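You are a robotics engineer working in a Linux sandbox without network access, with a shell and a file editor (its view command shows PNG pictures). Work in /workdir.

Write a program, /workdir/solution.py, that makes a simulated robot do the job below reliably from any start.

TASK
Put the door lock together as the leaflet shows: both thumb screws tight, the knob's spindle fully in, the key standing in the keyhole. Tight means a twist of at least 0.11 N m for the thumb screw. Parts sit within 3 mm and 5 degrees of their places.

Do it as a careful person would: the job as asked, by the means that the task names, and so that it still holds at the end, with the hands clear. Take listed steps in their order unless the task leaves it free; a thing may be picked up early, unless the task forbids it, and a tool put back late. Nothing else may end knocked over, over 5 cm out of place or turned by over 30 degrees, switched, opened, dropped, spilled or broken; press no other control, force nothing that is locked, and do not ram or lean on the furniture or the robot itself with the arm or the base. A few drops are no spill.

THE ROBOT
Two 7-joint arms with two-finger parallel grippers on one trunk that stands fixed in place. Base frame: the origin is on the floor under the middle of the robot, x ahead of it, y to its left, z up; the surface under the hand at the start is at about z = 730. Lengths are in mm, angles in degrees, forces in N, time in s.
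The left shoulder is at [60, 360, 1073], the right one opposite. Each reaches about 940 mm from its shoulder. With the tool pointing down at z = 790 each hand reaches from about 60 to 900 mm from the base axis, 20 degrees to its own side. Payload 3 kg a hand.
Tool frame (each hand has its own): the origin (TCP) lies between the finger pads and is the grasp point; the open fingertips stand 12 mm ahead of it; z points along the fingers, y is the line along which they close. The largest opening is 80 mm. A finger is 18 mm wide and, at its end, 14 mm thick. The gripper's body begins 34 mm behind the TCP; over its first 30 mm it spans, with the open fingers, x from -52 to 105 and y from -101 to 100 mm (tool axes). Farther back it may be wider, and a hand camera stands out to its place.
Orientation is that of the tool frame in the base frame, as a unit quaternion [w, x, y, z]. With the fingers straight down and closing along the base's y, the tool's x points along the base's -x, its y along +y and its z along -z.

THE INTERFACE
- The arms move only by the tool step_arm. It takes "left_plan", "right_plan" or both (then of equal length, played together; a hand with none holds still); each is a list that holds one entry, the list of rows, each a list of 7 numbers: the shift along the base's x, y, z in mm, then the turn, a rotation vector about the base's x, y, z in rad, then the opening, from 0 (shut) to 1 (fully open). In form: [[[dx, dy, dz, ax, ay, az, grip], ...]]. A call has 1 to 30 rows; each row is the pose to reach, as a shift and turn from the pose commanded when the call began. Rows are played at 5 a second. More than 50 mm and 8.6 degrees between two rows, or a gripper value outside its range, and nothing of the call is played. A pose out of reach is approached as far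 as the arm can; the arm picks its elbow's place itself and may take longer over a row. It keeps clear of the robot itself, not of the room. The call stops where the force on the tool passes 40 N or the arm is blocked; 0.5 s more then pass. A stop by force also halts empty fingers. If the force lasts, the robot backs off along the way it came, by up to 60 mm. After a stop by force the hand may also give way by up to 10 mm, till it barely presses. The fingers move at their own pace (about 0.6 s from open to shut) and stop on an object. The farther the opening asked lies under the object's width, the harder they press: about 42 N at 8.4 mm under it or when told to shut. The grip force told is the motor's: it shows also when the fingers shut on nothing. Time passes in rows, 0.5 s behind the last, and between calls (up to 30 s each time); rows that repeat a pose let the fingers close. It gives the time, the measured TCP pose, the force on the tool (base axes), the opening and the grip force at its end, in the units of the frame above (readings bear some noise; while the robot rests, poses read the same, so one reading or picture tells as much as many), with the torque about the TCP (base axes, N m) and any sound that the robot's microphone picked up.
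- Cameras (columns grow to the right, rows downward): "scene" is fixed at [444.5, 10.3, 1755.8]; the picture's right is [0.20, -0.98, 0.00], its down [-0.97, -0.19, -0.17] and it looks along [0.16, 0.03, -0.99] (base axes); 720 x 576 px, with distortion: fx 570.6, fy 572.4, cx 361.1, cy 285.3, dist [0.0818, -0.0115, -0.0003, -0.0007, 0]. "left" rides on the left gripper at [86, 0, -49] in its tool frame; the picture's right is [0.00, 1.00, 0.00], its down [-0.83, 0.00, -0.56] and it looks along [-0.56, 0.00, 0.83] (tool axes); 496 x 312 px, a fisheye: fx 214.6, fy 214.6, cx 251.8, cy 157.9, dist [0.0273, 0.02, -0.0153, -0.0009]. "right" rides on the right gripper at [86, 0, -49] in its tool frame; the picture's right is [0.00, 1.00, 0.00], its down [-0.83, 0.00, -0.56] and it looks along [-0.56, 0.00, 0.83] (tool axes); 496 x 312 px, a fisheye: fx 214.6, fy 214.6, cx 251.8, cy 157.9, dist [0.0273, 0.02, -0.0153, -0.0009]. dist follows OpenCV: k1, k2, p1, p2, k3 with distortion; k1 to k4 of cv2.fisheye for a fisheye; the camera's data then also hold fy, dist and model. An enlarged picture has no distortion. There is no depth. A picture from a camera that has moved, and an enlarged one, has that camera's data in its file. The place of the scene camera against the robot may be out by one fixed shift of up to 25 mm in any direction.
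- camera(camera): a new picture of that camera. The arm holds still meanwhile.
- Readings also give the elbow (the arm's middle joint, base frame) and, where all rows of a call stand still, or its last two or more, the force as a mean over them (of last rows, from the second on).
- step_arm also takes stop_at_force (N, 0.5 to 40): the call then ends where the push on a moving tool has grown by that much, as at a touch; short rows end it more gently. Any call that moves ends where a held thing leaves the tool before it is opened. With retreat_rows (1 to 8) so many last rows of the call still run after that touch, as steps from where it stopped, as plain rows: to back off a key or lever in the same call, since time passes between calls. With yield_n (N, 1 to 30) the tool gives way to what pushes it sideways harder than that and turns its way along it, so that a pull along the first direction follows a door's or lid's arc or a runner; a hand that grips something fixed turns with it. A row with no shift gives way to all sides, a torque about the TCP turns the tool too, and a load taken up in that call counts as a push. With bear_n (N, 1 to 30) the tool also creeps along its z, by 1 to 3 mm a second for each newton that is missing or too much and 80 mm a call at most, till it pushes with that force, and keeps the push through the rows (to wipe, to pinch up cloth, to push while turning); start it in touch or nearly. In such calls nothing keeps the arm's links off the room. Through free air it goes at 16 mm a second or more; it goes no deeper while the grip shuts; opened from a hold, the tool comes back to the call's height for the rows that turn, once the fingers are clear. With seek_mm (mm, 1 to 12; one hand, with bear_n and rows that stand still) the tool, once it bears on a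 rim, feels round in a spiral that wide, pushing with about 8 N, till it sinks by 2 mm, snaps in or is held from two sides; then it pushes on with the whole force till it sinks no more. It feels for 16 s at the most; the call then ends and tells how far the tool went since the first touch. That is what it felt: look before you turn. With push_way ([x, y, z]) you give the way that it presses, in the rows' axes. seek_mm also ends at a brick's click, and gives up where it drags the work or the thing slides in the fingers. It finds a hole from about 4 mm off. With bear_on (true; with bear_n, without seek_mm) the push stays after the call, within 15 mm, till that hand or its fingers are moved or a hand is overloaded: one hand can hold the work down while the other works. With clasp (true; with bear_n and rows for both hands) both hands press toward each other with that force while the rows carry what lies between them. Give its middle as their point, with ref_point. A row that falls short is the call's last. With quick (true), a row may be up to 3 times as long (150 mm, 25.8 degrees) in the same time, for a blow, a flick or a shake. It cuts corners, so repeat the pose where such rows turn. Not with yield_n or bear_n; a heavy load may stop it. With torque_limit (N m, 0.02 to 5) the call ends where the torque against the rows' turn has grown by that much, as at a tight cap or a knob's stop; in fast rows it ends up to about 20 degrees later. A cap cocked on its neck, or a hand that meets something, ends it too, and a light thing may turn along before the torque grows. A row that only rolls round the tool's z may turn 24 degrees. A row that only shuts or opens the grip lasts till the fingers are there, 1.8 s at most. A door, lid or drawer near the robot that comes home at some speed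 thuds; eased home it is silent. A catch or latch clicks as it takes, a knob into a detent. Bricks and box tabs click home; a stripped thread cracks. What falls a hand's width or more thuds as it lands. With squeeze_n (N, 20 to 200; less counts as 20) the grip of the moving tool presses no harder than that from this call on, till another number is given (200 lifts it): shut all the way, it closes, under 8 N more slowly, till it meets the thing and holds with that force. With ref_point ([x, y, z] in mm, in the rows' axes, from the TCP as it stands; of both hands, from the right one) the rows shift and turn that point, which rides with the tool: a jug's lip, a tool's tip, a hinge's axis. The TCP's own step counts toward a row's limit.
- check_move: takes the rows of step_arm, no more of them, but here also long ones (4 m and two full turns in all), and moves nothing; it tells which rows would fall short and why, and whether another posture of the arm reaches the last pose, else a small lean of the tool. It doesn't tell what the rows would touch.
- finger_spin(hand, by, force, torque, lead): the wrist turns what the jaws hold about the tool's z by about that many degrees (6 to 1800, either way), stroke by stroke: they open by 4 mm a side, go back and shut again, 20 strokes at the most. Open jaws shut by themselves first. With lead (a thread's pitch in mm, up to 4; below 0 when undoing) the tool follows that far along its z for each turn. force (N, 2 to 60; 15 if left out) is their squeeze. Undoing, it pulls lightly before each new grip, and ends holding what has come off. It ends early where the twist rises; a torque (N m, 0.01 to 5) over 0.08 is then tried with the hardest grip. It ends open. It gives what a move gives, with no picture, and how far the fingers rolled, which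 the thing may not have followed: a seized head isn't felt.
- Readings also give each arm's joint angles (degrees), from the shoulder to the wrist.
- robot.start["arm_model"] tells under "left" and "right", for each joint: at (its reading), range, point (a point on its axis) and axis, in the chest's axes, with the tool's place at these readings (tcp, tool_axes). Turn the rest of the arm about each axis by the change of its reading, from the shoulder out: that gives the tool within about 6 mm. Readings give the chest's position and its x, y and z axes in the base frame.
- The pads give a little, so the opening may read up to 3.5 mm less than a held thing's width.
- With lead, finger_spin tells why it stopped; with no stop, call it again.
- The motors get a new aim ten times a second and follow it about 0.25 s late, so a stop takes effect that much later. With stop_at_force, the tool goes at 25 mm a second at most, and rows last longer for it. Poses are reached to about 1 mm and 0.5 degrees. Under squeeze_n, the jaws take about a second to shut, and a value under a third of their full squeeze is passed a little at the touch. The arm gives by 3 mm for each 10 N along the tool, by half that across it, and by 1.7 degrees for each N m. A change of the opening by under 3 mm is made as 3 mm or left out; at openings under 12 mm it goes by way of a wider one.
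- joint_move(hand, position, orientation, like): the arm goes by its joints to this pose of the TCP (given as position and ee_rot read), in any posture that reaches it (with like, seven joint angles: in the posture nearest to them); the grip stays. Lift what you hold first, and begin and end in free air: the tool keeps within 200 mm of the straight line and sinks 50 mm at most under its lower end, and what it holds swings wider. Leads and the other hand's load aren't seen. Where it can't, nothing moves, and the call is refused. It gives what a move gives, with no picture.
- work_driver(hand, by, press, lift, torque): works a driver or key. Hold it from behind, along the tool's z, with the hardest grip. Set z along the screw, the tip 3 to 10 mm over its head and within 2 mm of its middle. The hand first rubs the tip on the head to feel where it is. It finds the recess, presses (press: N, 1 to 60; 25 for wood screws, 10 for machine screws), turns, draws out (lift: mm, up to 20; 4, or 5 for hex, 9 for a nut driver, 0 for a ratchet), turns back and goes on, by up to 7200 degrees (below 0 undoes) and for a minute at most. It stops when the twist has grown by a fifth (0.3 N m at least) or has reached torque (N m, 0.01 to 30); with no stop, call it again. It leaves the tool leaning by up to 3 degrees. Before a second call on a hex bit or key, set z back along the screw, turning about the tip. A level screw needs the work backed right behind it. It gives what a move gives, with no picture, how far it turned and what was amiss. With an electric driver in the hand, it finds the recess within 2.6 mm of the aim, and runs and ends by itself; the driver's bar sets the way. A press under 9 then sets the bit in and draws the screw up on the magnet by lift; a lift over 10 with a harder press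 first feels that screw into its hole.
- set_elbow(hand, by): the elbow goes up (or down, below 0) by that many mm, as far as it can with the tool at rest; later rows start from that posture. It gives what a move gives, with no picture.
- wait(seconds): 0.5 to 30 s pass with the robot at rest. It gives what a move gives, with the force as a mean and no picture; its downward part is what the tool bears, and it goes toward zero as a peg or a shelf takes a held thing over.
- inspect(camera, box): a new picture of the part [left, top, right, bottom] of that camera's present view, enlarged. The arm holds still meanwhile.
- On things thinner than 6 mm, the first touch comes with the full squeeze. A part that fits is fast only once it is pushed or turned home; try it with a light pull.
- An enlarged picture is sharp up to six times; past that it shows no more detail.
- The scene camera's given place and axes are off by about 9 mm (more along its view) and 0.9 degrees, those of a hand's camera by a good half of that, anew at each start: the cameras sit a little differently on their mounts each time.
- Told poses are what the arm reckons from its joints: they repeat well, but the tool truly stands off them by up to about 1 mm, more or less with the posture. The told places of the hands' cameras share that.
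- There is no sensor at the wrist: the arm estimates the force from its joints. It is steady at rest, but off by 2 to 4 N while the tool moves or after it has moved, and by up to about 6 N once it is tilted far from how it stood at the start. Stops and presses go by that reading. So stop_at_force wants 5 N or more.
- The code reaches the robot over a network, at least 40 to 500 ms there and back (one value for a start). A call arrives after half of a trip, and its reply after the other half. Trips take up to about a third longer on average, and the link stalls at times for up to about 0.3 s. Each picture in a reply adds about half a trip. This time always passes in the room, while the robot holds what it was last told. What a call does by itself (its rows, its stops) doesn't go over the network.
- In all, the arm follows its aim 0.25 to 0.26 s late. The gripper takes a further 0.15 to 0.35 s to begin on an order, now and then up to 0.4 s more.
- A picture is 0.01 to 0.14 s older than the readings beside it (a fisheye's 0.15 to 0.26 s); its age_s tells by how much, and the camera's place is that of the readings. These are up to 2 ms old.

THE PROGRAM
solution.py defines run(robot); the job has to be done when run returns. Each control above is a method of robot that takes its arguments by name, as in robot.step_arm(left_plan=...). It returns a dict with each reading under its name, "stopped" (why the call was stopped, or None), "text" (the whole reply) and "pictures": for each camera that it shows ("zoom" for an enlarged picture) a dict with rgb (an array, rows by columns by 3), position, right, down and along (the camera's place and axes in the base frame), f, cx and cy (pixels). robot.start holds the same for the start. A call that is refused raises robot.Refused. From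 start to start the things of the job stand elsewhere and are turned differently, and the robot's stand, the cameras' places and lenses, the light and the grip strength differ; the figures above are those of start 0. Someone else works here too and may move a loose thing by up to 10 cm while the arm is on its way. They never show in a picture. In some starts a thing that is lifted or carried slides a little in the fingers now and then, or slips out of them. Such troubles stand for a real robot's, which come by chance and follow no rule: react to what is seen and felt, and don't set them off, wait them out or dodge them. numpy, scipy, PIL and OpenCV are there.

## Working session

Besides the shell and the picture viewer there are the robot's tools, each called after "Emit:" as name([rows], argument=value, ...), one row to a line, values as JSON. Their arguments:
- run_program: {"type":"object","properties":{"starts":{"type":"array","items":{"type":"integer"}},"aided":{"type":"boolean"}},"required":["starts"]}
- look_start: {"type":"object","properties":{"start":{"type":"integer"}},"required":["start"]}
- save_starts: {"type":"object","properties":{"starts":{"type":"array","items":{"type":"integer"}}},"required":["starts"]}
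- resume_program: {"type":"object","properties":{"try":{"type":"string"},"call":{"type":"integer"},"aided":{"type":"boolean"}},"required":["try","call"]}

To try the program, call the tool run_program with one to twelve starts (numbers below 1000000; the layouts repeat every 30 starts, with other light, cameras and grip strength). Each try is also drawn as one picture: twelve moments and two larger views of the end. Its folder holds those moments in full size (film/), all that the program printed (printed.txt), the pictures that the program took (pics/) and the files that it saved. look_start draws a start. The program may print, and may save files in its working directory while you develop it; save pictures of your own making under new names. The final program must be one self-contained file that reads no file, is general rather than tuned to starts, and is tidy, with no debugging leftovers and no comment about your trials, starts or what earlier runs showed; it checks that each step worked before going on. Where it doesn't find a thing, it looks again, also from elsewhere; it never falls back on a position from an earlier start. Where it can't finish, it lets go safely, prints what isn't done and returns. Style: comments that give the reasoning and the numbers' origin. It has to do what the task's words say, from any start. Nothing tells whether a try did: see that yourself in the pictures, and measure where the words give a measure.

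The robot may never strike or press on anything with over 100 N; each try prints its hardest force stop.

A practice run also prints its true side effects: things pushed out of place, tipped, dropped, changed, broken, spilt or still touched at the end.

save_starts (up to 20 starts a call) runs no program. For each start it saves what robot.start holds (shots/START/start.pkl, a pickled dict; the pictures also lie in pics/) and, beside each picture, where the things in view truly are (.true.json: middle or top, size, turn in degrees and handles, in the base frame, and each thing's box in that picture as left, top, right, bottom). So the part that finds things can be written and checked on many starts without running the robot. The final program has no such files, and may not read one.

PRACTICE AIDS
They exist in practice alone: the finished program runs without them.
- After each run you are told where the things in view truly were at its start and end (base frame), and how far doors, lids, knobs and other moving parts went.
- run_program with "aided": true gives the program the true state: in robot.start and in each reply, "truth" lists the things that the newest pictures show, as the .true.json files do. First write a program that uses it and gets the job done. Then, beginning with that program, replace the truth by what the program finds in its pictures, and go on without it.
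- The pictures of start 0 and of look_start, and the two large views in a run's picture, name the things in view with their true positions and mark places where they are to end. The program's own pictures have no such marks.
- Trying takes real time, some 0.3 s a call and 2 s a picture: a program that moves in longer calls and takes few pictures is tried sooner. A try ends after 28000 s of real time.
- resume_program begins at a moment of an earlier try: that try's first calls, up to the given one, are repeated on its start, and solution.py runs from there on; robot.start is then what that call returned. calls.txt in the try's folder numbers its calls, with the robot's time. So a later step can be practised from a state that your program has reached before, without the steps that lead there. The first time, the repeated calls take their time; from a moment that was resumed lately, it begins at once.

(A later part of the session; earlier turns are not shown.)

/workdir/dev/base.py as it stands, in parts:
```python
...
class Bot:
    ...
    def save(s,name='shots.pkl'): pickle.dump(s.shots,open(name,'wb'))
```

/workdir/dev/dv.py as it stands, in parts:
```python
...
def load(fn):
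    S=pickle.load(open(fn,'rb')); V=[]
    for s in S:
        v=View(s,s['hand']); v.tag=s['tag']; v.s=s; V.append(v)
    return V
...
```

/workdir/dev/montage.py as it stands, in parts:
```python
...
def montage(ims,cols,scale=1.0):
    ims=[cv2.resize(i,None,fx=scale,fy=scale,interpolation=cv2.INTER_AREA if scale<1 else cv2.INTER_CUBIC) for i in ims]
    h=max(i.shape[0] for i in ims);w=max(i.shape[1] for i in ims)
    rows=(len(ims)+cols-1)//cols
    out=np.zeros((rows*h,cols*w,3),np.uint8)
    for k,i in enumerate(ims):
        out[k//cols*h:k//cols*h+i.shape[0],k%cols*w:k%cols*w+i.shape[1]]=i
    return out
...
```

```bash
cd /workdir; cat dev/p1_geom.py dev/p2_view.py
```

```text
import math

import cv2
import numpy as np
from scipy.spatial.transform import Rotation

# ----------------------------------------------------------------------------
# Rigid poses: 4 x 4 matrices, lengths in mm, angles in degrees.
# ----------------------------------------------------------------------------


def pose(x=0.0, y=0.0, z=0.0, yaw=0.0, pitch=0.0, roll=0.0):
    T = np.eye(4)
    T[:3, :3] = Rotation.from_euler("ZYX", [yaw, pitch, roll], degrees=True).as_matrix()
    T[:3, 3] = x, y, z
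    return T


def nudge(v):
    """The pose of a shift v[:3] and a rotation vector v[3:]."""
    T = np.eye(4)
    T[:3, :3] = cv2.Rodrigues(np.radians(np.asarray(v[3:], float)))[0]
    T[:3, 3] = v[:3]
    return T


def twist(T):
    """The inverse of nudge."""
    return np.r_[T[:3, 3], Rotation.from_matrix(T[:3, :3]).as_rotvec(degrees=True)]


def inv(T):
    out = np.eye(4)
    out[:3, :3] = T[:3, :3].T
    out[:3, 3] = -T[:3, :3].T @ T[:3, 3]
    return out


def apply(T, points):
    return np.asarray(points, float) @ T[:3, :3].T + T[:3, 3]


def norm(v):
    return float(np.linalg.norm(v))


def wrap(angle, period=360.0):
    return (angle + period / 2) % period - period / 2


def yaw_of(T):
    return math.degrees(math.atan2(T[1, 0] - T[0, 1], T[0, 0] + T[1, 1]))


def tilt_of(T):
    return math.degrees(math.acos(min(1.0, max(-1.0, T[2, 2]))))


# ----------------------------------------------------------------------------
# Solids with flat faces. A solid is a list of faces, a face a list of loops.
# ----------------------------------------------------------------------------


def circle(r, x=0.0, y=0.0, n=20):
    a = np.arange(n) * 2 * np.pi / n
    return np.c_[x + r * np.cos(a), y + r * np.sin(a)]


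def rect(x0, x1, y0, y1):
    return np.array([[x0, y0], [x1, y0], [x1, y1], [x0, y1]], float)


def loft(levels, holes=()):
    """The solid through (outline, z) levels from below; holes are given the same way."""
    faces, bottom, top = [], [], []
    for k, stack in enumerate([levels, *holes]):
        rings = [np.c_[np.asarray(line, float), np.full(len(line), z)] for line, z in stack]
        counterclockwise = cv2.contourArea(np.float32(rings[0][:, :2]), True) > 0
        if counterclockwise != (k == 0):
            rings = [ring[::-1] for ring in rings]
        for a, b in zip(rings, rings[1:]):
            faces += [[np.array([a[i - 1], a[i], b[i], b[i - 1]])] for i in range(len(a))]
        bottom.append(rings[0][::-1])
        top.append(rings[-1])
    return faces + [bottom, top]


def prism(outline, z0, z1, *holes):
    return loft([(outline, z0), (outline, z1)], [[(h, z0), (h, z1)] for h in holes])


def box(x0, x1, y0, y1, z0, z1):
    return prism(rect(x0, x1, y0, y1), z0, z1)


def lathe(profile, x=0.0, y=0.0, bore=0.0, n=20):
    """The solid of revolution of (radius, z) points, with a bore of that radius."""
    hole = [[(circle(bore, x, y, n), profile[i][1]) for i in (0, -1)]] if bore else []
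    return loft([(circle(r, x, y, n), z) for r, z in profile], hole)


def placed(T, solid):
    return [[apply(T, loop) for loop in face] for face in solid]


class Shape:
    """Solids joined into one thing, with the tables that edge fitting needs."""

    def __init__(self, *solids):
        sides, owner, normals, edges, pairs = [], [], [], [], []
        for solid in solids:
            unpaired = {}
            for face in solid:
                number = len(normals)
                area = np.cross(face[0], np.roll(face[0], -1, 0)).sum(0)
                normals.append(area / (norm(area) + 1e-12))
                for loop in face:
                    for a, b in zip(loop, np.roll(loop, -1, 0)):
                        sides.append((a, b))
                        owner.append(number)
                        other = unpaired.pop((b.tobytes(), a.tobytes()), None)
                        if other is None:
                            unpaired[a.tobytes(), b.tobytes()] = number
                        else:
                            edges.append((a, b))
                            pairs.append((other, number))
        self.sides, self.owner = np.array(sides), np.array(owner)
        self.normals, self.edges, self.pairs = np.array(normals), np.array(edges), np.array(pairs)
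        first = np.unique(self.owner, return_index=True)[1]
        self.offsets = (self.sides[first, 0] * self.normals).sum(1)
        # Facets of round faces meet at 30 degrees or less and draw no line.
        self.sharp = (self.normals[self.pairs[:, 0]] * self.normals[self.pairs[:, 1]]).sum(1) < 0.82
        self.points = np.unique(self.sides[:, 0].round(2), axis=0)
        self.middle = (self.points.min(0) + self.points.max(0)) / 2

    def facing(self, eye):
        return self.normals @ eye > self.offsets

    def hides(self, eye, points):
        """Which of the points lie behind this shape, seen from eye (all in its own frame)."""
        hidden = np.zeros(len(points), bool)
        keep = self.facing(eye)[self.owner]
        if not len(points) or not keep.any():
            return hidden
        faces, first = np.unique(self.owner[keep], return_index=True)
        rays = points - eye
        # Crossing counts in a picture plane that is square to the line of sight.
        along = (self.middle - eye) / norm(self.middle - eye)
        right = np.cross(along, [0.36, 0.48, 0.8])
        axes = np.array([right, np.cross(along, right), along]).T
        ends, seen = (self.sides[keep] - eye) @ axes, rays @ axes
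        ends = np.float32(ends[..., :2] / np.maximum(ends[..., 2:], 1.0))
        near = np.flatnonzero(seen[:, 2] > 1.0)
        uv = np.float32(seen[near, :2] / seen[near, 2:])
        inside = ((uv > ends.min((0, 1))) & (uv < ends.max((0, 1)))).all(1)
        near, uv = near[inside], uv[inside]
        if not len(near):
            return hidden
        (u0, v0), (u1, v1), u, v = ends[:, 0].T, ends[:, 1].T, uv[:, :1], uv[:, 1:]
        crosses = ((v0 > v) != (v1 > v)) & (((u1 - u0) * (v - v0) > (u - u0) * (v1 - v0)) == (v1 > v0))
        covered = np.logical_xor.reduceat(crosses, first, axis=1)
        behind = points[near] @ self.normals[faces].T < self.offsets[faces] - 0.15
        hidden[near] = (covered & behind).any(1)
        return hidden

    def outline(self, eye, step):
        """Edge numbers and places along them, every step mm on the lines that eye would see."""
        front = self.facing(eye)[self.pairs]
        drawn = np.flatnonzero((front[:, 0] != front[:, 1]) | (self.sharp & front.any(1)))
        run = self.edges[drawn, 1] - self.edges[drawn, 0]
        sight = self.edges[drawn].mean(1) - eye
        length = np.linalg.norm(np.cross(run, sight), axis=1) / np.linalg.norm(sight, axis=1)
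        total = np.cumsum(length)
        marks = np.arange(step / 2, total[-1], step)
        k = np.searchsorted(total, marks)
        return drawn[k], np.clip(1 - (total[k] - marks) / length[k], 0.02, 0.98)

    def at(self, edge, t):
        """Points and directions for what outline gave."""
        run = self.edges[edge, 1] - self.edges[edge, 0]
        return self.edges[edge, 0] + run * t[:, None], run / np.linalg.norm(run, axis=1, keepdims=True)


class View:
    """An enlarged (pinhole) picture with the told pose of its camera."""

    def __init__(self, picture, hand=None):
        self.rgb, self.f, self.hand = picture["rgb"], picture["f"], hand
        self.centre = np.array([picture["cx"], picture["cy"]], float)
        self.told = np.eye(4)
        axes = np.array([picture["right"], picture["down"], picture["along"]], float).T
        self.told[:3, :3] = Rotation.from_matrix(axes).as_matrix()
        self.told[:3, 3] = picture["position"]
        # Logarithms make an edge on black iron count like one on bright brass.
        self.tone = cv2.GaussianBlur(np.log(np.float32(self.rgb) + 25), (0, 0), 0.7)

    def pixels(self, points):
        """Where points of the camera's frame show."""
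        return self.f * points[..., :2] / np.maximum(points[..., 2:], 1.0) + self.centre

    def shows(self, uv, margin=4):
        return ((uv > margin) & (uv < np.array(self.rgb.shape[1::-1]) - 1 - margin)).all(-1)

    def lines(self, T, points, directions):
        """Pixels and picture normals of edge points of a thing at T in the camera's frame."""
        uv = self.pixels(apply(T, points))
        run = self.pixels(apply(T, points + 0.1 * directions)) - uv
        run /= np.linalg.norm(run, axis=1, keepdims=True) + 1e-9
        return uv, np.c_[-run[:, 1], run[:, 0]]

    def slopes(self, uv, normal, reach):
        """Edge strength along each normal, for offsets of -reach .. reach pixels."""
        offsets = np.arange(-reach - 1, reach + 2, dtype=np.float32)
        run = np.c_[normal[:, 1], -normal[:, 0]]
        profile = 0
        for side in (-1.5, 0, 1.5):
            grid = np.float32((uv + side * run)[:, None] + offsets[None, :, None] * normal[:, None])
            profile = profile + cv2.remap(self.tone, grid, None, cv2.INTER_LINEAR,
                                          borderMode=cv2.BORDER_REPLICATE) / 3
        return np.linalg.norm(profile[:, 2:] - profile[:, :-2], axis=2) / 2


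def visible(view, shape, T, others=(), spacing=4.0):
    """Edge samples of shape at T (camera frame) that neither it nor the (shape, pose) others hide."""
    eye = inv(T)[:3, 3]
    depth = max(apply(T, shape.middle)[2], 40.0)
    edge, t = shape.outline(eye, spacing * depth / view.f)
    points = shape.at(edge, t)[0]
    seen = apply(T, points)
    keep = np.flatnonzero(view.shows(view.pixels(seen)) & (seen[:, 2] > 10))
    for other, where in [(shape, T), *others]:
        back = inv(where)
        keep = keep[~other.hides(back[:3, 3], apply(back, seen[keep]))]
    return edge[keep], t[keep]


def find_edges(view, uv, normal, reach):
    """The picture's edge nearest to each sample: its offset in pixels and a weight."""
    slope = view.slopes(uv, normal, reach + 1)
    left, mid, right = slope[:, :-2], slope[:, 1:-1], slope[:, 2:]
    offsets = np.arange(-reach, reach + 1) + 0.5 * (left - right) / np.minimum(left - 2 * mid + right, -1e-6)
    # Grain and wood figure stay under about 0.03 per pixel; real edges saturate the weight.
    strength = np.where((mid >= left) & (mid > right), mid ** 2 / (mid ** 2 + 0.05 ** 2), 0)
    best = np.argmax(strength * np.sqrt(mid) / (1 + (offsets / (0.5 * reach)) ** 2), axis=1)
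    rows = np.arange(len(uv))
    return np.clip(offsets[rows, best], -reach, reach), strength[rows, best]
```

```bash
cd /workdir; cat dev/base.py dev/e5.py dev/dv.py dev/mk.sh dev/montage.py; cat dev/fitm.py
```

```text
import numpy as np, cv2, time, pickle, os
from scipy.spatial.transform import Rotation as Rot
def quat_R(q): return Rot.from_quat([q[1],q[2],q[3],q[0]]).as_matrix()
def R_quat(R):
    q=Rot.from_matrix(R).as_quat(); return [q[3],q[0],q[1],q[2]]
def Rz(d): return Rot.from_euler('z',d,degrees=True).as_matrix()
def Ry(d): return Rot.from_euler('y',d,degrees=True).as_matrix()
def Rx(d): return Rot.from_euler('x',d,degrees=True).as_matrix()
DOWN=np.diag([-1.,1,-1])
CAM=np.array([86.,0,-49])
class Bot:
    def __init__(s,robot):
        s.r=robot; s.last=dict(robot.start); s.grip={'left':1.,'right':1.}; s.n=0
    def call(s,name,**kw):
        t=time.time(); r=getattr(s.r,name)(**kw)
        s.last.update({k:v for k,v in r.items()})
        return r
    def pose(s,h): return np.array(s.last[h+'_position'],float),quat_R(s.last[h+'_ee_rot'])
    def move(s,h,p,R,grip=None,step=45,dstep=8,hold=1,**kw):
        p0,R0=s.pose(h)
        if grip is not None: s.grip[h]=grip
        d=np.array(p,float)-p0; rv=Rot.from_matrix(R@R0.T).as_rotvec()
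        n=max(1,int(np.ceil(max(np.linalg.norm(d)/step,np.degrees(np.linalg.norm(rv))/dstep))))
        rows=[[*(d*k/n),*(rv*k/n),s.grip[h]] for k in range(1,n+1)]
        rows+= [rows[-1]]*hold
        rows=[[float(x) for x in r] for r in rows]
        return s.call('step_arm',**{h+'_plan':[rows[:30]]},**kw)
    def fish(s,h):
        return s.r.start['pictures'][h]
    def campose(s,h):
        p,R=s.pose(h)
        A=np.array([[0,1,0],[-0.8268,0,-0.5625],[-0.5625,0,0.8268]]).T
        return p+R@CAM,R@A
    def zoom(s,h,P,rad,tag=None):
        c,A=s.campose(h); q=A.T@(np.array(P,float)-c)
        return s.window(h,q[:2]/q[2],rad*np.linalg.norm(q)/q[2]**2,tag)
    def window(s,h,mid,half,tag=None):
        k=s.fish(h)
        def px(n):
            r=np.linalg.norm(n,axis=-1,keepdims=True)+1e-9; t=np.arctan(r); d=k['dist']
            td=t*(1+d[0]*t**2+d[1]*t**4+d[2]*t**6+d[3]*t**8)
            return n/r*td*[k['f'],k['fy']]+[k['cx'],k['cy']]
        e=px(mid+half*np.array([[-1,0],[1,0],[0,-1],[0,1.]]))
        box=[max(0,e[0,0]),max(0,e[2,1]),min(496,e[1,0]),min(312,e[3,1])]
        z=s.r.inspect(camera=h,box=[int(round(v)) for v in box])['pictures']['zoom']
        z=dict(z); z['hand']=h; z['tcp'],z['R']=s.pose(h); z['tag']=tag; z['width']=s.last[h+'_grip_width']; z['q']=s.last[h+'_joint angles']
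        if not hasattr(s,'shots'): s.shots=[]
        s.shots.append(z); return z
    def reach(s,h,p,R):
        p0,R0=s.pose(h)
        row=[*(np.array(p)-p0),*Rot.from_matrix(R@R0.T).as_rotvec(),1]
        return 'every row' in s.r.check_move(**{h+'_plan':[[[float(x) for x in row]]]})['text']
    def save(s,name='shots.pkl'): pickle.dump(s.shots,open(name,'wb'))
def run(robot):
    b=Bot(robot)
    def rows(h,rr,**kw): return b.call('step_arm',**{h+'_plan':[[[float(v) for v in x] for x in rr]]},**kw)
    b.move('right',[500,-450,1050],DOWN); b.move('left',[500,450,1050],DOWN)
    for h,s in (('left',1),('right',-1)):
        b.move(h,[550,s*430,1050],Rz(-s*90)@DOWN)
        R=Ry(-34.2)@Rz(180)@DOWN
        for y in (420,140):
            r=b.move(h,np.array([650,s*y,1130])-R@CAM,R,hold=2)
            if r['stopped']: print(r['text'])
            b.window(h,np.array([0,-0.2]),0.62,'wide')
            for u in (-.3,.3):
                for v in (-.5,.1): b.window(h,np.array([u,v]),0.33,'quarter')
        if h=='left': b.move(h,[500,450,1050],Rz(-90)@DOWN)
    b.save()
    if abs(robot.start['left_position'][0]-575.4)<0.3:
        h='right'; b.move(h,[600,-100,1000],Rz(90)@DOWN); b.move(h,[640,0,900],Rz(20)@DOWN,hold=3)
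        rng=np.random.default_rng(0)
        def cam():
            z=robot.camera(camera=h)['pictures'][h]; return z['position'],np.array([z['right'],z['down'],z['along']]).T
        p0,A0=cam(); acc=np.zeros(3)
        for k in range(40):
            d=rng.normal(size=3)*[.4,.4,0]; mode=k//8
            if mode==0: rr=[d]
            if mode==1: rr=[d,d,d,d]
            if mode==2: rr=[d+[0,0,3],d,d]
            if mode==3: rr=[d+[0,0,6],d+[0,0,4],d+[0,0,2],d+[0,0,1],d,d]
            if mode==4: d=d+[0,0,-4]; rr=[d*.25,d*.5,d*.75,d]
            r=rows(h,[[*x,0,0,0,1] for x in rr]); acc+=d
            p,A=cam(); print(mode,d.round(2),(p-p0-acc).round(2),np.degrees(Rot.from_matrix(A@A0.T).as_rotvec()).round(2),r[h+'_contact_force'])
import sys,pickle
sys.path.insert(0,'/workdir/dev')
for f in ('p1_geom','p2_view'): exec(open(f'/workdir/dev/{f}.py').read())
from montage import montage
np.set_printoptions(precision=2,suppress=True,linewidth=200)
def load(fn):
    S=pickle.load(open(fn,'rb')); V=[]
    for s in S:
        v=View(s,s['hand']); v.tag=s['tag']; v.s=s; V.append(v)
    return V
def draw(v,items,scale=2,others=(),label=None,crop=False):
    im=cv2.resize(v.rgb[:,:,::-1],None,fx=scale,fy=scale,interpolation=cv2.INTER_CUBIC); U=[]
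    for k,(shape,T) in enumerate(items):
        e,t=visible(v,shape,T,[x for j,x in enumerate(items) if j!=k]+list(others),spacing=3)
        uv=v.pixels(apply(T,shape.at(e,t)[0])); U.append(uv)
        for p in uv: cv2.circle(im,tuple(np.int32(((p+0.5)*scale-0.5)*16)),10,[(255,0,0),(0,0,255),(0,200,0),(255,0,255)][k%4],-1,cv2.LINE_AA,4)
    if crop and len(U[0]):
        lo=np.maximum(U[0].min(0)-15,0)*scale; hi=(U[0].max(0)+15)*scale; im=im[int(lo[1]):int(hi[1]),int(lo[0]):int(hi[0])].copy()
    if label is not None: cv2.putText(im,str(label),(5,25),0,0.8,(255,0,0),2)
    return im
def ortho(v,T,z,ext,res,grid=10,gain=1):
    """T: object in camera frame; picture has +y up"""
    x=np.arange(ext[0],ext[1],1/res); y=np.arange(ext[3],ext[2],-1/res)
    X,Y=np.meshgrid(x,y); P=np.stack([X,Y,np.full_like(X,z)],-1)
    uv=np.float32(v.pixels(apply(T,P)))
    im=cv2.remap(v.rgb[:,:,::-1],uv,None,cv2.INTER_CUBIC)
    if gain!=1: im=np.uint8(255*(im/255.)**(1/gain))
    if grid:
        for g in np.arange(np.ceil(ext[0]/grid)*grid,ext[1],grid):
            u=int(round((g-ext[0])*res)); im[::4,u]=(255,0,0); cv2.putText(im,f'{g:g}',(u+2,12),0,0.4,(0,0,255),1)
        for g in np.arange(np.ceil(ext[2]/grid)*grid+grid*(ext[2]%grid==0),ext[3],grid):
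            u=int(round((ext[3]-g)*res)); im[u,::4]=(255,0,0); cv2.putText(im,f'{g:g}',(2,u-2),0,0.4,(0,0,255),1)
    return im
TRUE0=dict(case=(726,135,-68),dead=(623,333,-72),latch=(714,416,72),foll=(616,204,152),spring=(756,-12,150),lever=(825,347,-4),cover=(792,-136,177),knob=(570,-193,-126),key=(649,-187,-90),screw=(648,-97,-90))
#!/bin/bash
cd /workdir; cat "$@" > solution.py; python3 -c "import ast;ast.parse(open('solution.py').read())"
import sys,cv2,numpy as np
def montage(ims,cols,scale=1.0):
    ims=[cv2.resize(i,None,fx=scale,fy=scale,interpolation=cv2.INTER_AREA if scale<1 else cv2.INTER_CUBIC) for i in ims]
    h=max(i.shape[0] for i in ims);w=max(i.shape[1] for i in ims)
    rows=(len(ims)+cols-1)//cols
    out=np.zeros((rows*h,cols*w,3),np.uint8)
    for k,i in enumerate(ims):
        out[k//cols*h:k//cols*h+i.shape[0],k%cols*w:k%cols*w+i.shape[1]]=i
    return out
if __name__=='__main__':
    o,cols,sc=sys.argv[1],int(sys.argv[2]),float(sys.argv[3])
    cv2.imwrite(o,montage([cv2.imread(f) for f in sys.argv[4:]],cols,sc))
exec(open('/workdir/dev/dv.py').read())
import types,time
def stadium(r,y0,y1,x=0,n=8):
    a=np.linspace(0,np.pi,n+1)
    return np.r_[np.c_[x+r*np.cos(a),y1+r*np.sin(a)],np.c_[x-r*np.cos(a),y0-r*np.sin(a)]]
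def rod(a,b,r,n=8):
    a,b=np.array(a,float),np.array(b,float); d=b-a
    T=pose(*a,yaw=np.degrees(np.arctan2(d[1],d[0])),pitch=90-np.degrees(np.arcsin(d[2]/norm(d))))
    return placed(T,lathe([(r,0),(r,norm(d))],n=n))
def m_case(p):
    L,W,t,H,f=76,p.W,p.t,p.H,p.f
    wall=[(L,-W),(L,p.n0),(L-t,p.n0),(L-t,t-W),(t-L,t-W),(t-L,W-t),(L-t,W-t),(L-t,p.n3),(L,p.n3),(L,W),(-L,W),(-L,-W)]
    S=[prism(wall,0,H),box(L-t,L,p.n1,p.n2,0,H),box(t-L-1,L,t-W-1,W-t+1,0,f)]
    for k in '12': S.append(lathe([(p.br,f),(p.br,p.bh)],getattr(p,'bx'+k),getattr(p,'by'+k),p.bb))
    for k in 'ps': S.append(lathe([(getattr(p,k+'r'),f),(getattr(p,k+'r'),p.ph-p.pc),(getattr(p,k+'t'),p.ph)],getattr(p,k+'x'),getattr(p,k+'y'),n=14))
    for k in '12345': S.append(lathe([(p.gr,f),(p.gr,p.gh-p.gc),(p.gt,p.gh)],getattr(p,'gx'+k),getattr(p,'gy'+k),n=14))
    S.append(lathe([(p.ro,f),(p.ro,p.rh)],p.rx,p.ry,p.ri,n=24)); S.append(lathe([(p.ko,f),(p.ko,p.kh)],p.kx,p.ky,p.ki))
    return Shape(*S)
def m_dead(p):
    return Shape(prism(rect(p.x0,p.x1,-p.w,p.w),0,p.t,rect(p.s0,p.s1,-p.sw,p.sw)),lathe([(p.r,p.t),(p.r,p.h-p.c),(p.rt,p.h)],n=14),box(p.x1,p.x2,-p.hw,p.hw,0,p.H),box(p.l0,p.l1,p.ly,-p.hw,0,p.lh))
def m_latch(p):
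    head=placed(pose(roll=90),prism([(0,0),(p.x2,0),(p.x2,p.nz),(p.x1,p.H),(0,p.H)],-p.hw,p.hw))
    return Shape(prism([(p.x0,p.y1),(p.x0,p.hy),(p.hx,p.hy),(p.hx,p.y0),(0,p.y0),(0,p.y1)],0,p.t),head,box(p.l0,p.l1,p.ly,-p.hw,0,p.lh))
def m_foll(p):
    a=np.linspace(-np.pi/2,np.pi/2,7)
    arm=np.r_[[(p.r-1,-p.w)],np.c_[p.L+p.w*np.cos(a),p.w*np.sin(a)],[(p.r-1,p.w)]]
    return Shape(loft([(circle(p.r,n=24),0),(circle(p.r,n=24),p.H)],[[(rect(-p.s,p.s,-p.s,p.s),0),(rect(-p.s,p.s,-p.s,p.s),p.H)]]),placed(pose(yaw=p.a),prism(arm,p.z0,p.z1)))
def m_lever(p):
    o=[(p.x0,p.y0),(p.x1,p.y1),(p.x2,p.y1),(p.x2,p.y3),(p.x4,p.y3),(p.x5,p.y5),(p.x6,p.y6),(p.x0,p.y7)]
    w=[(p.w0,-p.wa),(p.w1,-p.wa),(p.w1,-p.wb),(p.w2,-p.wb),(p.w2,p.wc),(p.w1,p.wc),(p.w1,p.wa),(p.w0,p.wa)]
    return Shape(prism(o,0,p.t,circle(p.r,n=16),w))
def m_spring(p):
    return Shape(lathe([(p.ro,p.z0),(p.ro,p.H)],bore=p.ri),rod((p.ax,p.ay,p.az),(p.bx,p.by,p.az),p.w),rod((p.cx,p.cy,p.cz),(p.dx,p.dy,p.cz),p.w))
def m_cover(p):
    holes=[circle(p.hr,getattr(p,'x'+k),getattr(p,'y'+k),14) for k in '12']+[circle(p.sr,getattr(p,'x'+k),getattr(p,'y'+k),14) for k in '34']
    a=np.linspace(-1,1,11)*(np.pi-np.arcsin(p.kw/p.kr))
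    key=np.r_[np.c_[p.kx-p.kr*np.sin(a),p.ky+p.kr*np.cos(a)],[(p.kx-p.kw,p.kb),(p.kx+p.kw,p.kb)]]
    return Shape(prism(rect(-p.L,p.L,-p.W,p.W),0,p.t,*holes),prism(rect(-p.la,p.la,-p.lb,p.lb),p.t,p.t+0.05,rect(p.lw-p.la,p.la-p.lw,p.lw-p.lb,p.lb-p.lw)),
        lathe([(p.f0,p.t),(p.f0,p.fz),(p.f1,p.fy),(p.r,p.fy+0.01),(p.r,p.rz),(p.rt,p.H)],p.rx,p.ry,p.rb,n=24),prism(stadium(p.er,p.e0,p.e1,p.kx),p.t,p.eh,key))
def m_knob(p):
    prof=[(p.c0,p.z0),(p.c0,p.z1),(p.n,p.z2),(p.n2,p.z3)]+[(getattr(p,f'r{k}'),z) for k,z in enumerate((42,45,49,53,57,61,65,68,71))]+[(p.rt,p.H)]
    return Shape(box(-p.s,p.s,-p.s,p.s,0,p.z0),lathe(prof,n=24))
def m_key(p):
    bow=placed(pose(0,0,p.bz,pitch=90),prism(circle(p.ro),-p.t,p.t,circle(p.ri)))
    return Shape(lathe([(p.r,30),(p.r,p.c0),(p.cr,p.c1),(p.cr,p.c2),(p.r2,p.c3),(p.r2,p.bz-p.ro+0.5)],n=14),bow)
def m_screw(p): return Shape(lathe([(p.r,p.z0),(p.r,p.H-p.c),(p.rt,p.H)]))
M=dict(
case=(m_case,dict(W=55,t=3,H=20,f=3,n0=-27,n1=3,n2=23,n3=47,br=5.5,bh=20,bb=2.5,bx1=60,by1=12,bx2=-60,by2=-36,pr=2.6,pt=1.8,sr=2.6,st=1.8,ph=24,pc=2,px=-18,py=-12,sx=12,sy=13,gr=2,gt=1.2,gh=14,gc=1.5,gx1=-8,gy1=17,gx2=-15,gy2=35,gx3=-15,gy3=48,gx4=-34,gy4=32,gx5=-59,gy5=42,ro=12,ri=10,rh=6,rx=-36,ry=16,ko=5.6,ki=3.6,kh=6,kx=8.5,ky=-32.5),(0,0,0)),
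dead=(m_dead,dict(x0=-59,x1=21,x2=59,w=10,t=3,s0=-50,s1=-32,sw=3.2,r=2.4,rt=1.5,h=14,c=2,hw=14,H=15,l0=36,l1=42,ly=-18,lh=12),(0,2.3,0)),
latch=(m_latch,dict(x0=-109,y1=11,y0=3,hy=-6,hx=-102,t=9,x1=25,x2=35,nz=3,H=15,hw=11,l0=13,l1=18,ly=-15,lh=12),(36.5,1,0)),
foll=(m_foll,dict(r=8.8,H=17,s=4.6,a=115,L=17,w=2.1,z0=3,z1=12),(-0.5,-5.6,0)),
lever=(m_lever,dict(x0=-7,y0=5.8,x1=28.5,y1=11,x2=59.7,y3=-10.8,x4=35.7,x5=24,y5=-4.7,x6=12,y6=-7.2,y7=-4.8,r=3.2,t=3,w0=42.2,w1=50.2,w2=55.2,wa=3.3,wb=6.5,wc=6.8),(-25.5,0.5,20)),
spring=(m_spring,dict(ro=5.8,ri=4,z0=1,H=14,w=0.9,ax=-3,ay=-5,az=1,bx=-23,by=0.8,cx=5,cy=2.3,cz=3,dx=37,dy=15),(-7.6,-5,0)),
cover=(m_cover,dict(L=76,W=55,t=2.5,hr=3.2,sr=3.2,x1=-18,y1=-12,x2=12,y2=13,x3=60,y3=12,x4=-60,y4=-36,kx=8,ky=-32.5,kr=3.6,kw=2.1,kb=-45.5,la=73,lb=52,lw=0.8,f0=16,fz=3.2,f1=13,fy=5,r=12,rz=12.5,rt=10.8,H=14,rx=-36,ry=16,rb=6.5,er=7.7,e0=-42,e1=-32,eh=3),(-0.5,0,18)),
knob=(m_knob,dict(s=4,z0=28,c0=11,z1=31,n=8,z2=33,n2=8,z3=40,r0=11,r1=16.5,r2=20.5,r3=22.5,r4=23,r5=22,r6=19.5,r7=16,r8=11,rt=3,H=73.6),(0,0,0)),
key=(m_key,dict(r=3,c0=43,cr=4.5,c1=44.5,c2=45.5,c3=47,r2=3,bz=62.5,ro=13.5,ri=8,t=2),(0,0,6)),
screw=(m_screw,dict(r=8,z0=9,H=20,c=1,rt=7),(0,0,27)),
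)
FING=Shape(*[box(-11,11,s*38,s*58,-40,13) if s>0 else box(-11,11,-58,-38,-40,13) for s in(-1,1)])
MOUNT=np.eye(4); MOUNT[:3,:3]=Rotation.from_matrix(np.array([[0,1,0],[-0.8268,0,-0.5625],[-0.5625,0,0.8268]]).T).as_matrix(); MOUNT[:3,3]=86,0,-48.7
def build(n,P): return M[n][0](types.SimpleNamespace(**P))
def fit(V,names,state,iters,hand,tagof={},sig=(0.35,0.06),shape_sig=1.5):
    P,O,X,C=state['P'],state['O'],state['X'],state['C']
    views=[(i,v,[n for n in names if tagof.get(n,n)==v.tag]) for i,v in enumerate(V) if v.hand==hand]; views=[w for w in views if w[2]]
    gid=lambda v:tuple(v.s['tcp'])
    idx={};N=6
    for n in names: idx[n]=N; N+=6+len(P[n])
    for i,v,_ in views:
        if gid(v) not in idx: idx[gid(v)]=N; N+=6; C.setdefault(gid(v),np.zeros(6))
    for reach,free in iters:
        Hs=np.zeros((N,N)); g=np.zeros(N); R={n:[] for n in names}
        sh={n:build(n,P[n]) for n in names}
        dsh={n:[build(n,{**P[n],k:P[n][k]+0.01}) for k in P[n]] if free else [] for n in names}
        for i,v,ns in views:
          for n in ns:
            cam=v.told@nudge(X[hand])@nudge(C[gid(v)]); T=inv(cam)@O[n]
            e,t=visible(v,sh[n],T,[(FING,inv(MOUNT@nudge(X[hand])))],spacing=3)
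            if len(e)<10: continue
            pts,d=sh[n].at(e,t); uv,nr=v.lines(T,pts,d)
            mm=v.f/apply(T,pts)[:,2].mean()
            rp=int(max(2,round(reach*mm))); off,w=find_edges(v,uv,nr,rp); w=w/(1+(off/max(0.6,rp*0.3))**2)**2
            R[n].append(np.c_[off/mm,w])
            D=lambda T2,p2=pts:((v.pixels(apply(T2,p2))-uv)*nr).sum(1)/0.01
            Jc=np.array([D(inv(nudge(0.01*u))@T) for u in np.eye(6)]).T; Jo=np.array([D(T@nudge(0.01*u)) for u in np.eye(6)]).T
            Js=np.array([D(T,s.at(e,t)[0]) for s in dsh[n]]).T if free else np.zeros((len(e),len(P[n])))
            J=np.hstack([Jc,Jc,Jo,Js]); cols=np.r_[0:6,idx[gid(v)]+np.arange(6),idx[n]+np.arange(6+len(P[n]))]
            w=w/1.5**2
            Hs[np.ix_(cols,cols)]+=J.T@(J*w[:,None]); g[cols]+=J.T@(w*off)
        def prior(a,s,val):
            s=np.array(s,float); k=a+np.arange(len(s)); Hs[k,k]+=1/s**2; g[k]-=val/s**2
        prior(0,[5]*3+[.5]*3,X[hand])
        for k,a in idx.items():
            if k in names:
                prior(a,[5,5,0.002 if k in('case','key','screw') else 0.3,0.05,0.05,5 if k not in('screw',) else 0.01],np.array([0,0,O[k][2,3]-730-M[k][2][2],*twist(pose(yaw=-yaw_of(O[k]))@O[k])[3:5],0]))
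                prior(a+6,[shape_sig]*len(P[k]),np.array([P[k][q]-M[k][1][q] for q in P[k]]))
            else: prior(a,[sig[0]]*3+[sig[1]]*3,C[k])
        x=np.linalg.solve(Hs,g)
        X[hand]=X[hand]+x[:6]
        for k,a in idx.items():
            if k in names:
                O[k]=O[k]@nudge(x[a:a+6])
                if free:
                    for j,q in enumerate(P[k]): P[k][q]+=x[a+6+j]
            else: C[k]=C[k]+x[a:a+6]
    print(hand,X[hand],'corr rms',np.array([C[k] for k in idx if k not in names]).std(0))
    for n in names:
        r=np.vstack(R[n]); print(n,'rms %.3f w %.2f'%(np.sqrt((r[:,0]**2*r[:,1]).sum()/r[:,1].sum()),r[:,1].mean()),O[n][:3,3],round(yaw_of(O[n]),2),' '.join(f'{k}={v:.2f}' for k,v in P[n].items()))
def fresh():
    return dict(P={n:dict(M[n][1]) for n in M},O={n:pose(TRUE0[n][0],TRUE0[n][1],730,TRUE0[n][2])@pose(*M[n][2]) for n in M},X=pickle.load(open('/workdir/dev/he0.pkl','rb')),C={})
def show(V,st,i,n,scale=1.5,crop=False):
    v=V[i]; return draw(v,[(build(n,st['P'][n]),inv(v.told@nudge(st['X'][v.hand])@nudge(st['C'].get(tuple(v.s['tcp']),np.zeros(6))))@st['O'][n])],scale,label=i,crop=crop)
```

```bash
cd /workdir; cat > /tmp/v.py <<'E'
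exec(open('/workdir/dev/dv.py').read())
V=load('/workdir/dev/survey0.pkl')
for i,v in enumerate(V): print(i,v.tag,v.hand,v.rgb.shape,round(v.f),v.centre,v.told[:3,3])
cv2.imwrite('/workdir/out/a.png',montage([v.rgb[:,:,::-1] for v in V[:10]],5,0.8))
cv2.imwrite('/workdir/out/b.png',montage([v.rgb[:,:,::-1] for v in V[10:]],5,0.8))
E
python3 /tmp/v.py; cat runs/010_start0/printed.txt | head -60; ls shots/0 shots/0/* | head -30
```

```text
0 wide left (496, 496, 3) 337 [247.4 325.3] [ 650.5  419.5 1130.1]
1 quarter left (496, 496, 3) 662 [471.7 604.3] [ 650.5  419.5 1130.1]
2 quarter left (496, 496, 3) 692 [467.7 170.2] [ 650.5  419.5 1130. ]
3 quarter left (496, 496, 3) 663 [ 24.4 604.5] [ 650.5  419.5 1130. ]
4 quarter left (496, 496, 3) 692 [ 30.2 170.4] [ 650.5  419.5 1130. ]
5 wide left (496, 496, 3) 337 [247.4 325.3] [ 651.5  139.4 1130.4]
6 quarter left (496, 496, 3) 662 [471.7 604.3] [ 651.5  139.5 1130.3]
7 quarter left (496, 496, 3) 692 [467.7 170.2] [ 651.6  139.6 1130.3]
8 quarter left (496, 496, 3) 663 [ 24.4 604.5] [ 651.6  139.6 1130.3]
9 quarter left (496, 496, 3) 692 [ 30.2 170.4] [ 651.5  139.6 1130.3]
10 wide right (496, 496, 3) 337 [247.4 325.3] [ 650.9 -420.3 1129. ]
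11 quarter right (496, 496, 3) 662 [471.7 604.3] [ 650.8 -420.4 1129. ]
12 quarter right (496, 496, 3) 692 [467.7 170.2] [ 650.8 -420.4 1129. ]
13 quarter right (496, 496, 3) 663 [ 24.4 604.5] [ 650.8 -420.4 1129. ]
14 quarter right (496, 496, 3) 692 [ 30.2 170.4] [ 650.8 -420.4 1129. ]
15 wide right (496, 496, 3) 337 [247.4 325.3] [ 650.1 -140.8 1129.4]
16 quarter right (496, 496, 3) 662 [471.7 604.3] [ 650.1 -140.8 1129.4]
17 quarter right (496, 496, 3) 692 [467.7 170.2] [ 650.1 -140.9 1129.4]
18 quarter right (496, 496, 3) 663 [ 24.4 604.5] [ 650.1 -140.9 1129.5]
19 quarter right (496, 496, 3) 692 [ 30.2 170.4] [ 650.1 -140.8 1129.5]
plain
0.15 0.30 0.45 0.60 0.75 0.90 1.05 1.20 1.35 1.50 1.65 1.80 1.95 2.10 2.25 2.40 2.25 2.10 1.95 1.80 1.65 1.50 1.35 1.20 1.05 0.90 0.75 0.60
0.20 0.40 0.60 0.80 1.00 1.20 1.40 1.60 1.80 2.00 2.20 2.40 2.60 2.80 3.00 3.20 3.00 2.80 2.60 2.40 2.20 2.00 1.80 1.60 1.40 1.20 1.00 0.80
0.00 0.00 0.00 0.70 0.70 0.70 0.70 1.50 1.50 1.50 1.50 1.50 1.10 1.10 1.10 2.10 2.10 2.10 1.20 1.20 1.40 1.40 1.40 1.40 1.40 1.00 1.00 1.00
0.00 1.00 1.00 1.30 1.30 1.30 1.30 2.40 2.40 2.40 2.40 2.40 3.30 3.20 3.20 3.50 3.50 3.50 3.20 3.20 2.00 2.00 2.00 2.00 2.00 1.70 1.70 1.70
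0.00 0.01 0.01 0.01 0.02 0.02 0.02 0.02 0.02 0.02 0.02 0.02 0.03 0.03 0.03 0.02 0.02 0.02 0.01 0.01 0.02 0.01 0.01 0.01 0.01 0.02 0.03 0.03
force
0.15 0.30 0.45 0.60 0.75 0.90 1.05 1.20 1.35 1.50 1.35 1.20 1.05 0.90 0.75 0.60
0.20 0.40 0.60 0.80 1.00 1.20 1.40 1.60 1.80 2.00 1.80 1.60 1.40 1.20 1.00 0.80
0.00 0.00 0.00 0.00 0.50 0.60 0.60 0.60 0.20 0.20 0.20 0.20 0.40 0.40 0.40 0.40
0.00 0.00 0.00 0.10 0.70 0.60 0.60 0.60 1.70 1.60 1.60 1.60 0.60 0.70 0.70 0.70
-0.00 -0.00 0.00 -0.00 -0.01 -0.02 -0.02 -0.02 -0.03 -0.03 -0.04 -0.03 -0.02 -0.02 -0.02 -0.02
yaw
-0.10 -0.10 0.10 0.10 0.10 0.10 0.10 0.10
0.00 0.00 -0.70 -0.60 -0.60 -0.60 -0.60 -0.60
0.06 0.11 0.17 0.23 0.29 0.34 0.40 0.46
-0.00 -0.00 0.50 0.49 0.49 0.49 0.49 0.49
with turn
0.15 0.30 0.45 0.60 0.75 0.90 1.05 1.20 1.35 1.50 1.65 1.80
0.20 0.40 0.60 0.80 1.00 1.20 1.40 1.60 1.80 2.00 2.20 2.40
0.40 0.00 0.40 0.10 0.40 0.20 0.60 1.10 1.20 0.80 1.40 1.00
-0.80 0.00 -0.80 0.50 -0.40 0.60 -0.10 0.70 1.10 1.80 1.00 2.00
0.57 0.00 0.57 0.00 0.57 0.00 0.57 0.00 0.57 0.00 0.57 0.00
0.50 0.01 0.51 0.01 0.53 0.02 0.52 -0.00 0.53 -0.01 0.52 -0.00
yield
0.15 0.30 0.45 0.60 0.75 0.90 1.05 1.20 1.35 1.50
0.20 0.40 0.60 0.80 1.00 1.20 1.40 1.60 1.80 2.00
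0.00 0.00 -0.20 0.90 0.90 0.90 0.90 0.50 0.50 0.50
0.00 0.00 0.80 0.90 0.90 0.90 0.90 2.00 1.90 1.90
shots/0/start.pkl

shots/0:
pics
start.pkl

shots/0/pics:
000_left.json
000_left.png
000_left.true.json
000_right.json
000_right.png
000_right.true.json
000_scene.json
000_scene.png
000_scene.true.json
```

View /workdir/out/a.png

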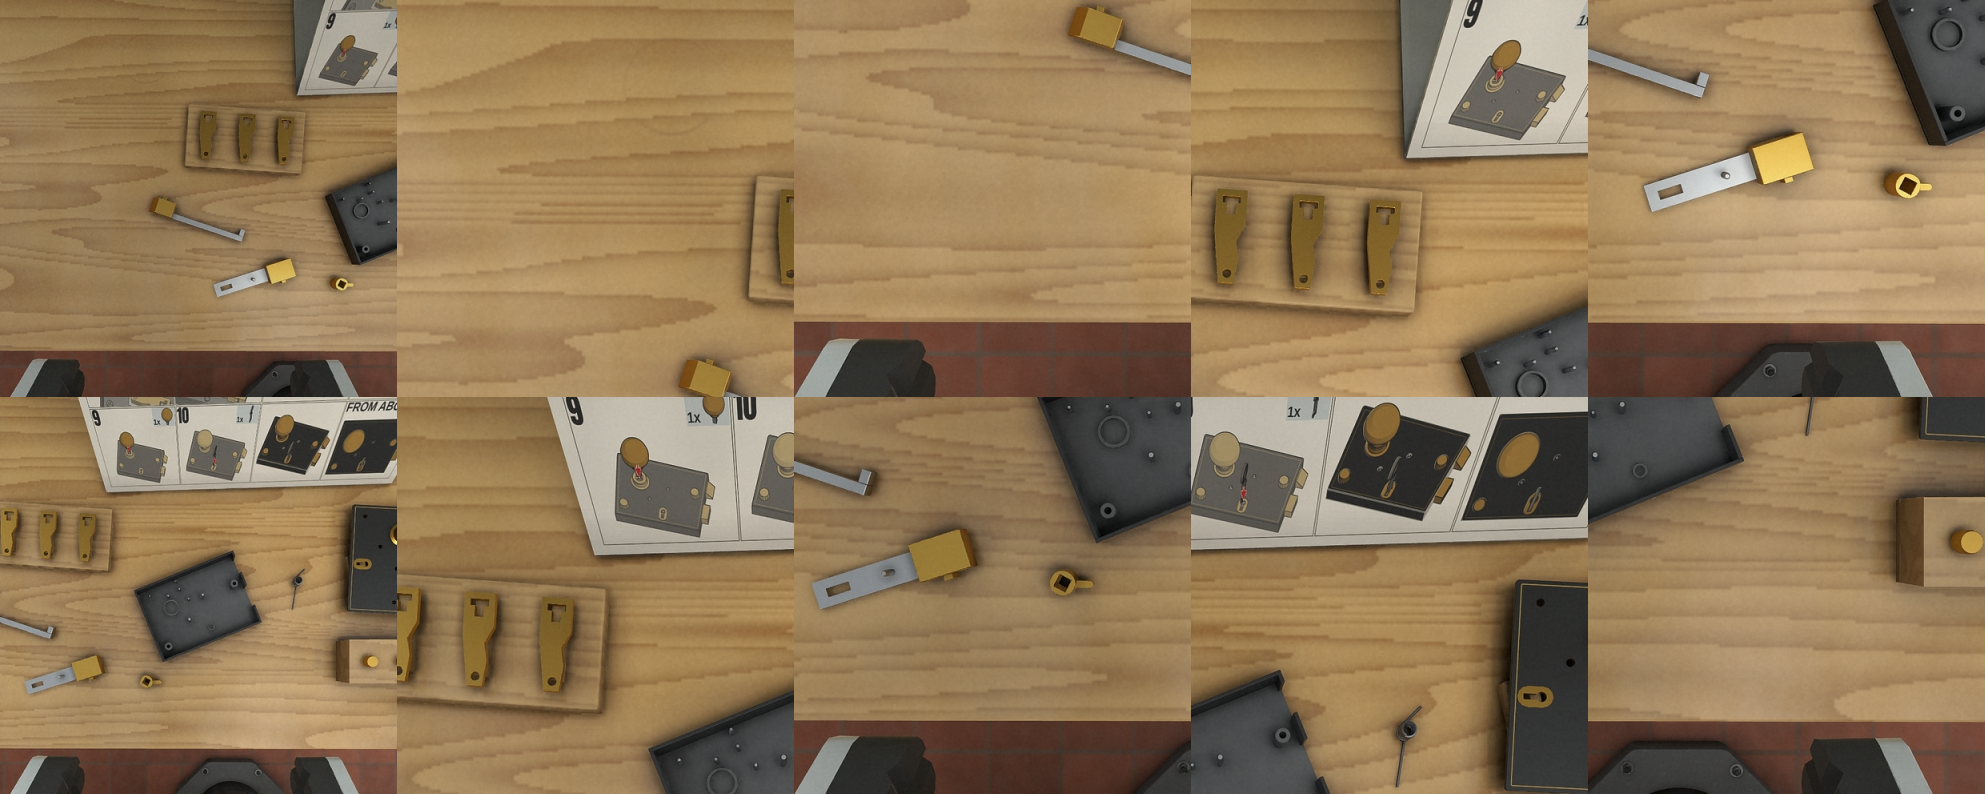

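View /workdir/start0/pics/000_scene.png

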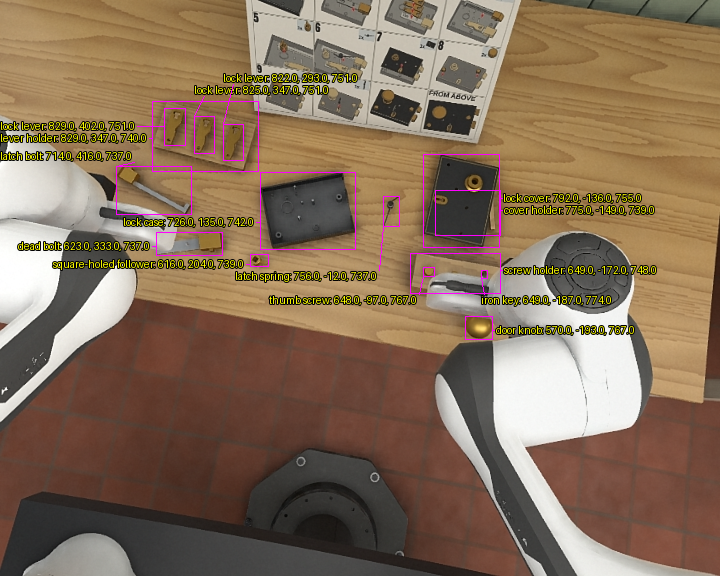

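```bash
cd /workdir; df -h . | tail -1; ls runs/009_start0 runs/009_start0/pics | head -30; cat runs/009_start0/pics/$(ls runs/009_start0/pics | grep json | sed -n 5p); python3 - <<'E'
s=open('dev/e5.py').read()
s=s[:s.index("    b.save()")]
open('dev/e5b.py','w').write(s)
E
dev/mk.sh dev/base.py dev/e5b.py
```

```text
/dev/vda        252G  2.1G   80G   3% /
runs/009_start0:
calls.txt
film
film.png
pics
printed.txt
shots.pkl
solution.py

runs/009_start0/pics:
000_left.json
000_left.png
000_right.json
000_right.png
000_scene.json
000_scene.png
006_zoom.json
006_zoom.png
007_zoom.json
007_zoom.png
008_zoom.json
008_zoom.png
009_zoom.json
009_zoom.png
010_zoom.json
010_zoom.png
013_zoom.json
013_zoom.png
014_zoom.json
014_zoom.png
{"position": [650.5, 419.5, 1130.1], "right": [-0.0007, -1.0, -0.0007], "down": [-1.0, 0.0007, 0.002], "along": [-0.002, 0.0007, -1.0], "f": 662.4, "cx": 471.7, "cy": 604.3, "age_s": 0.221}
```

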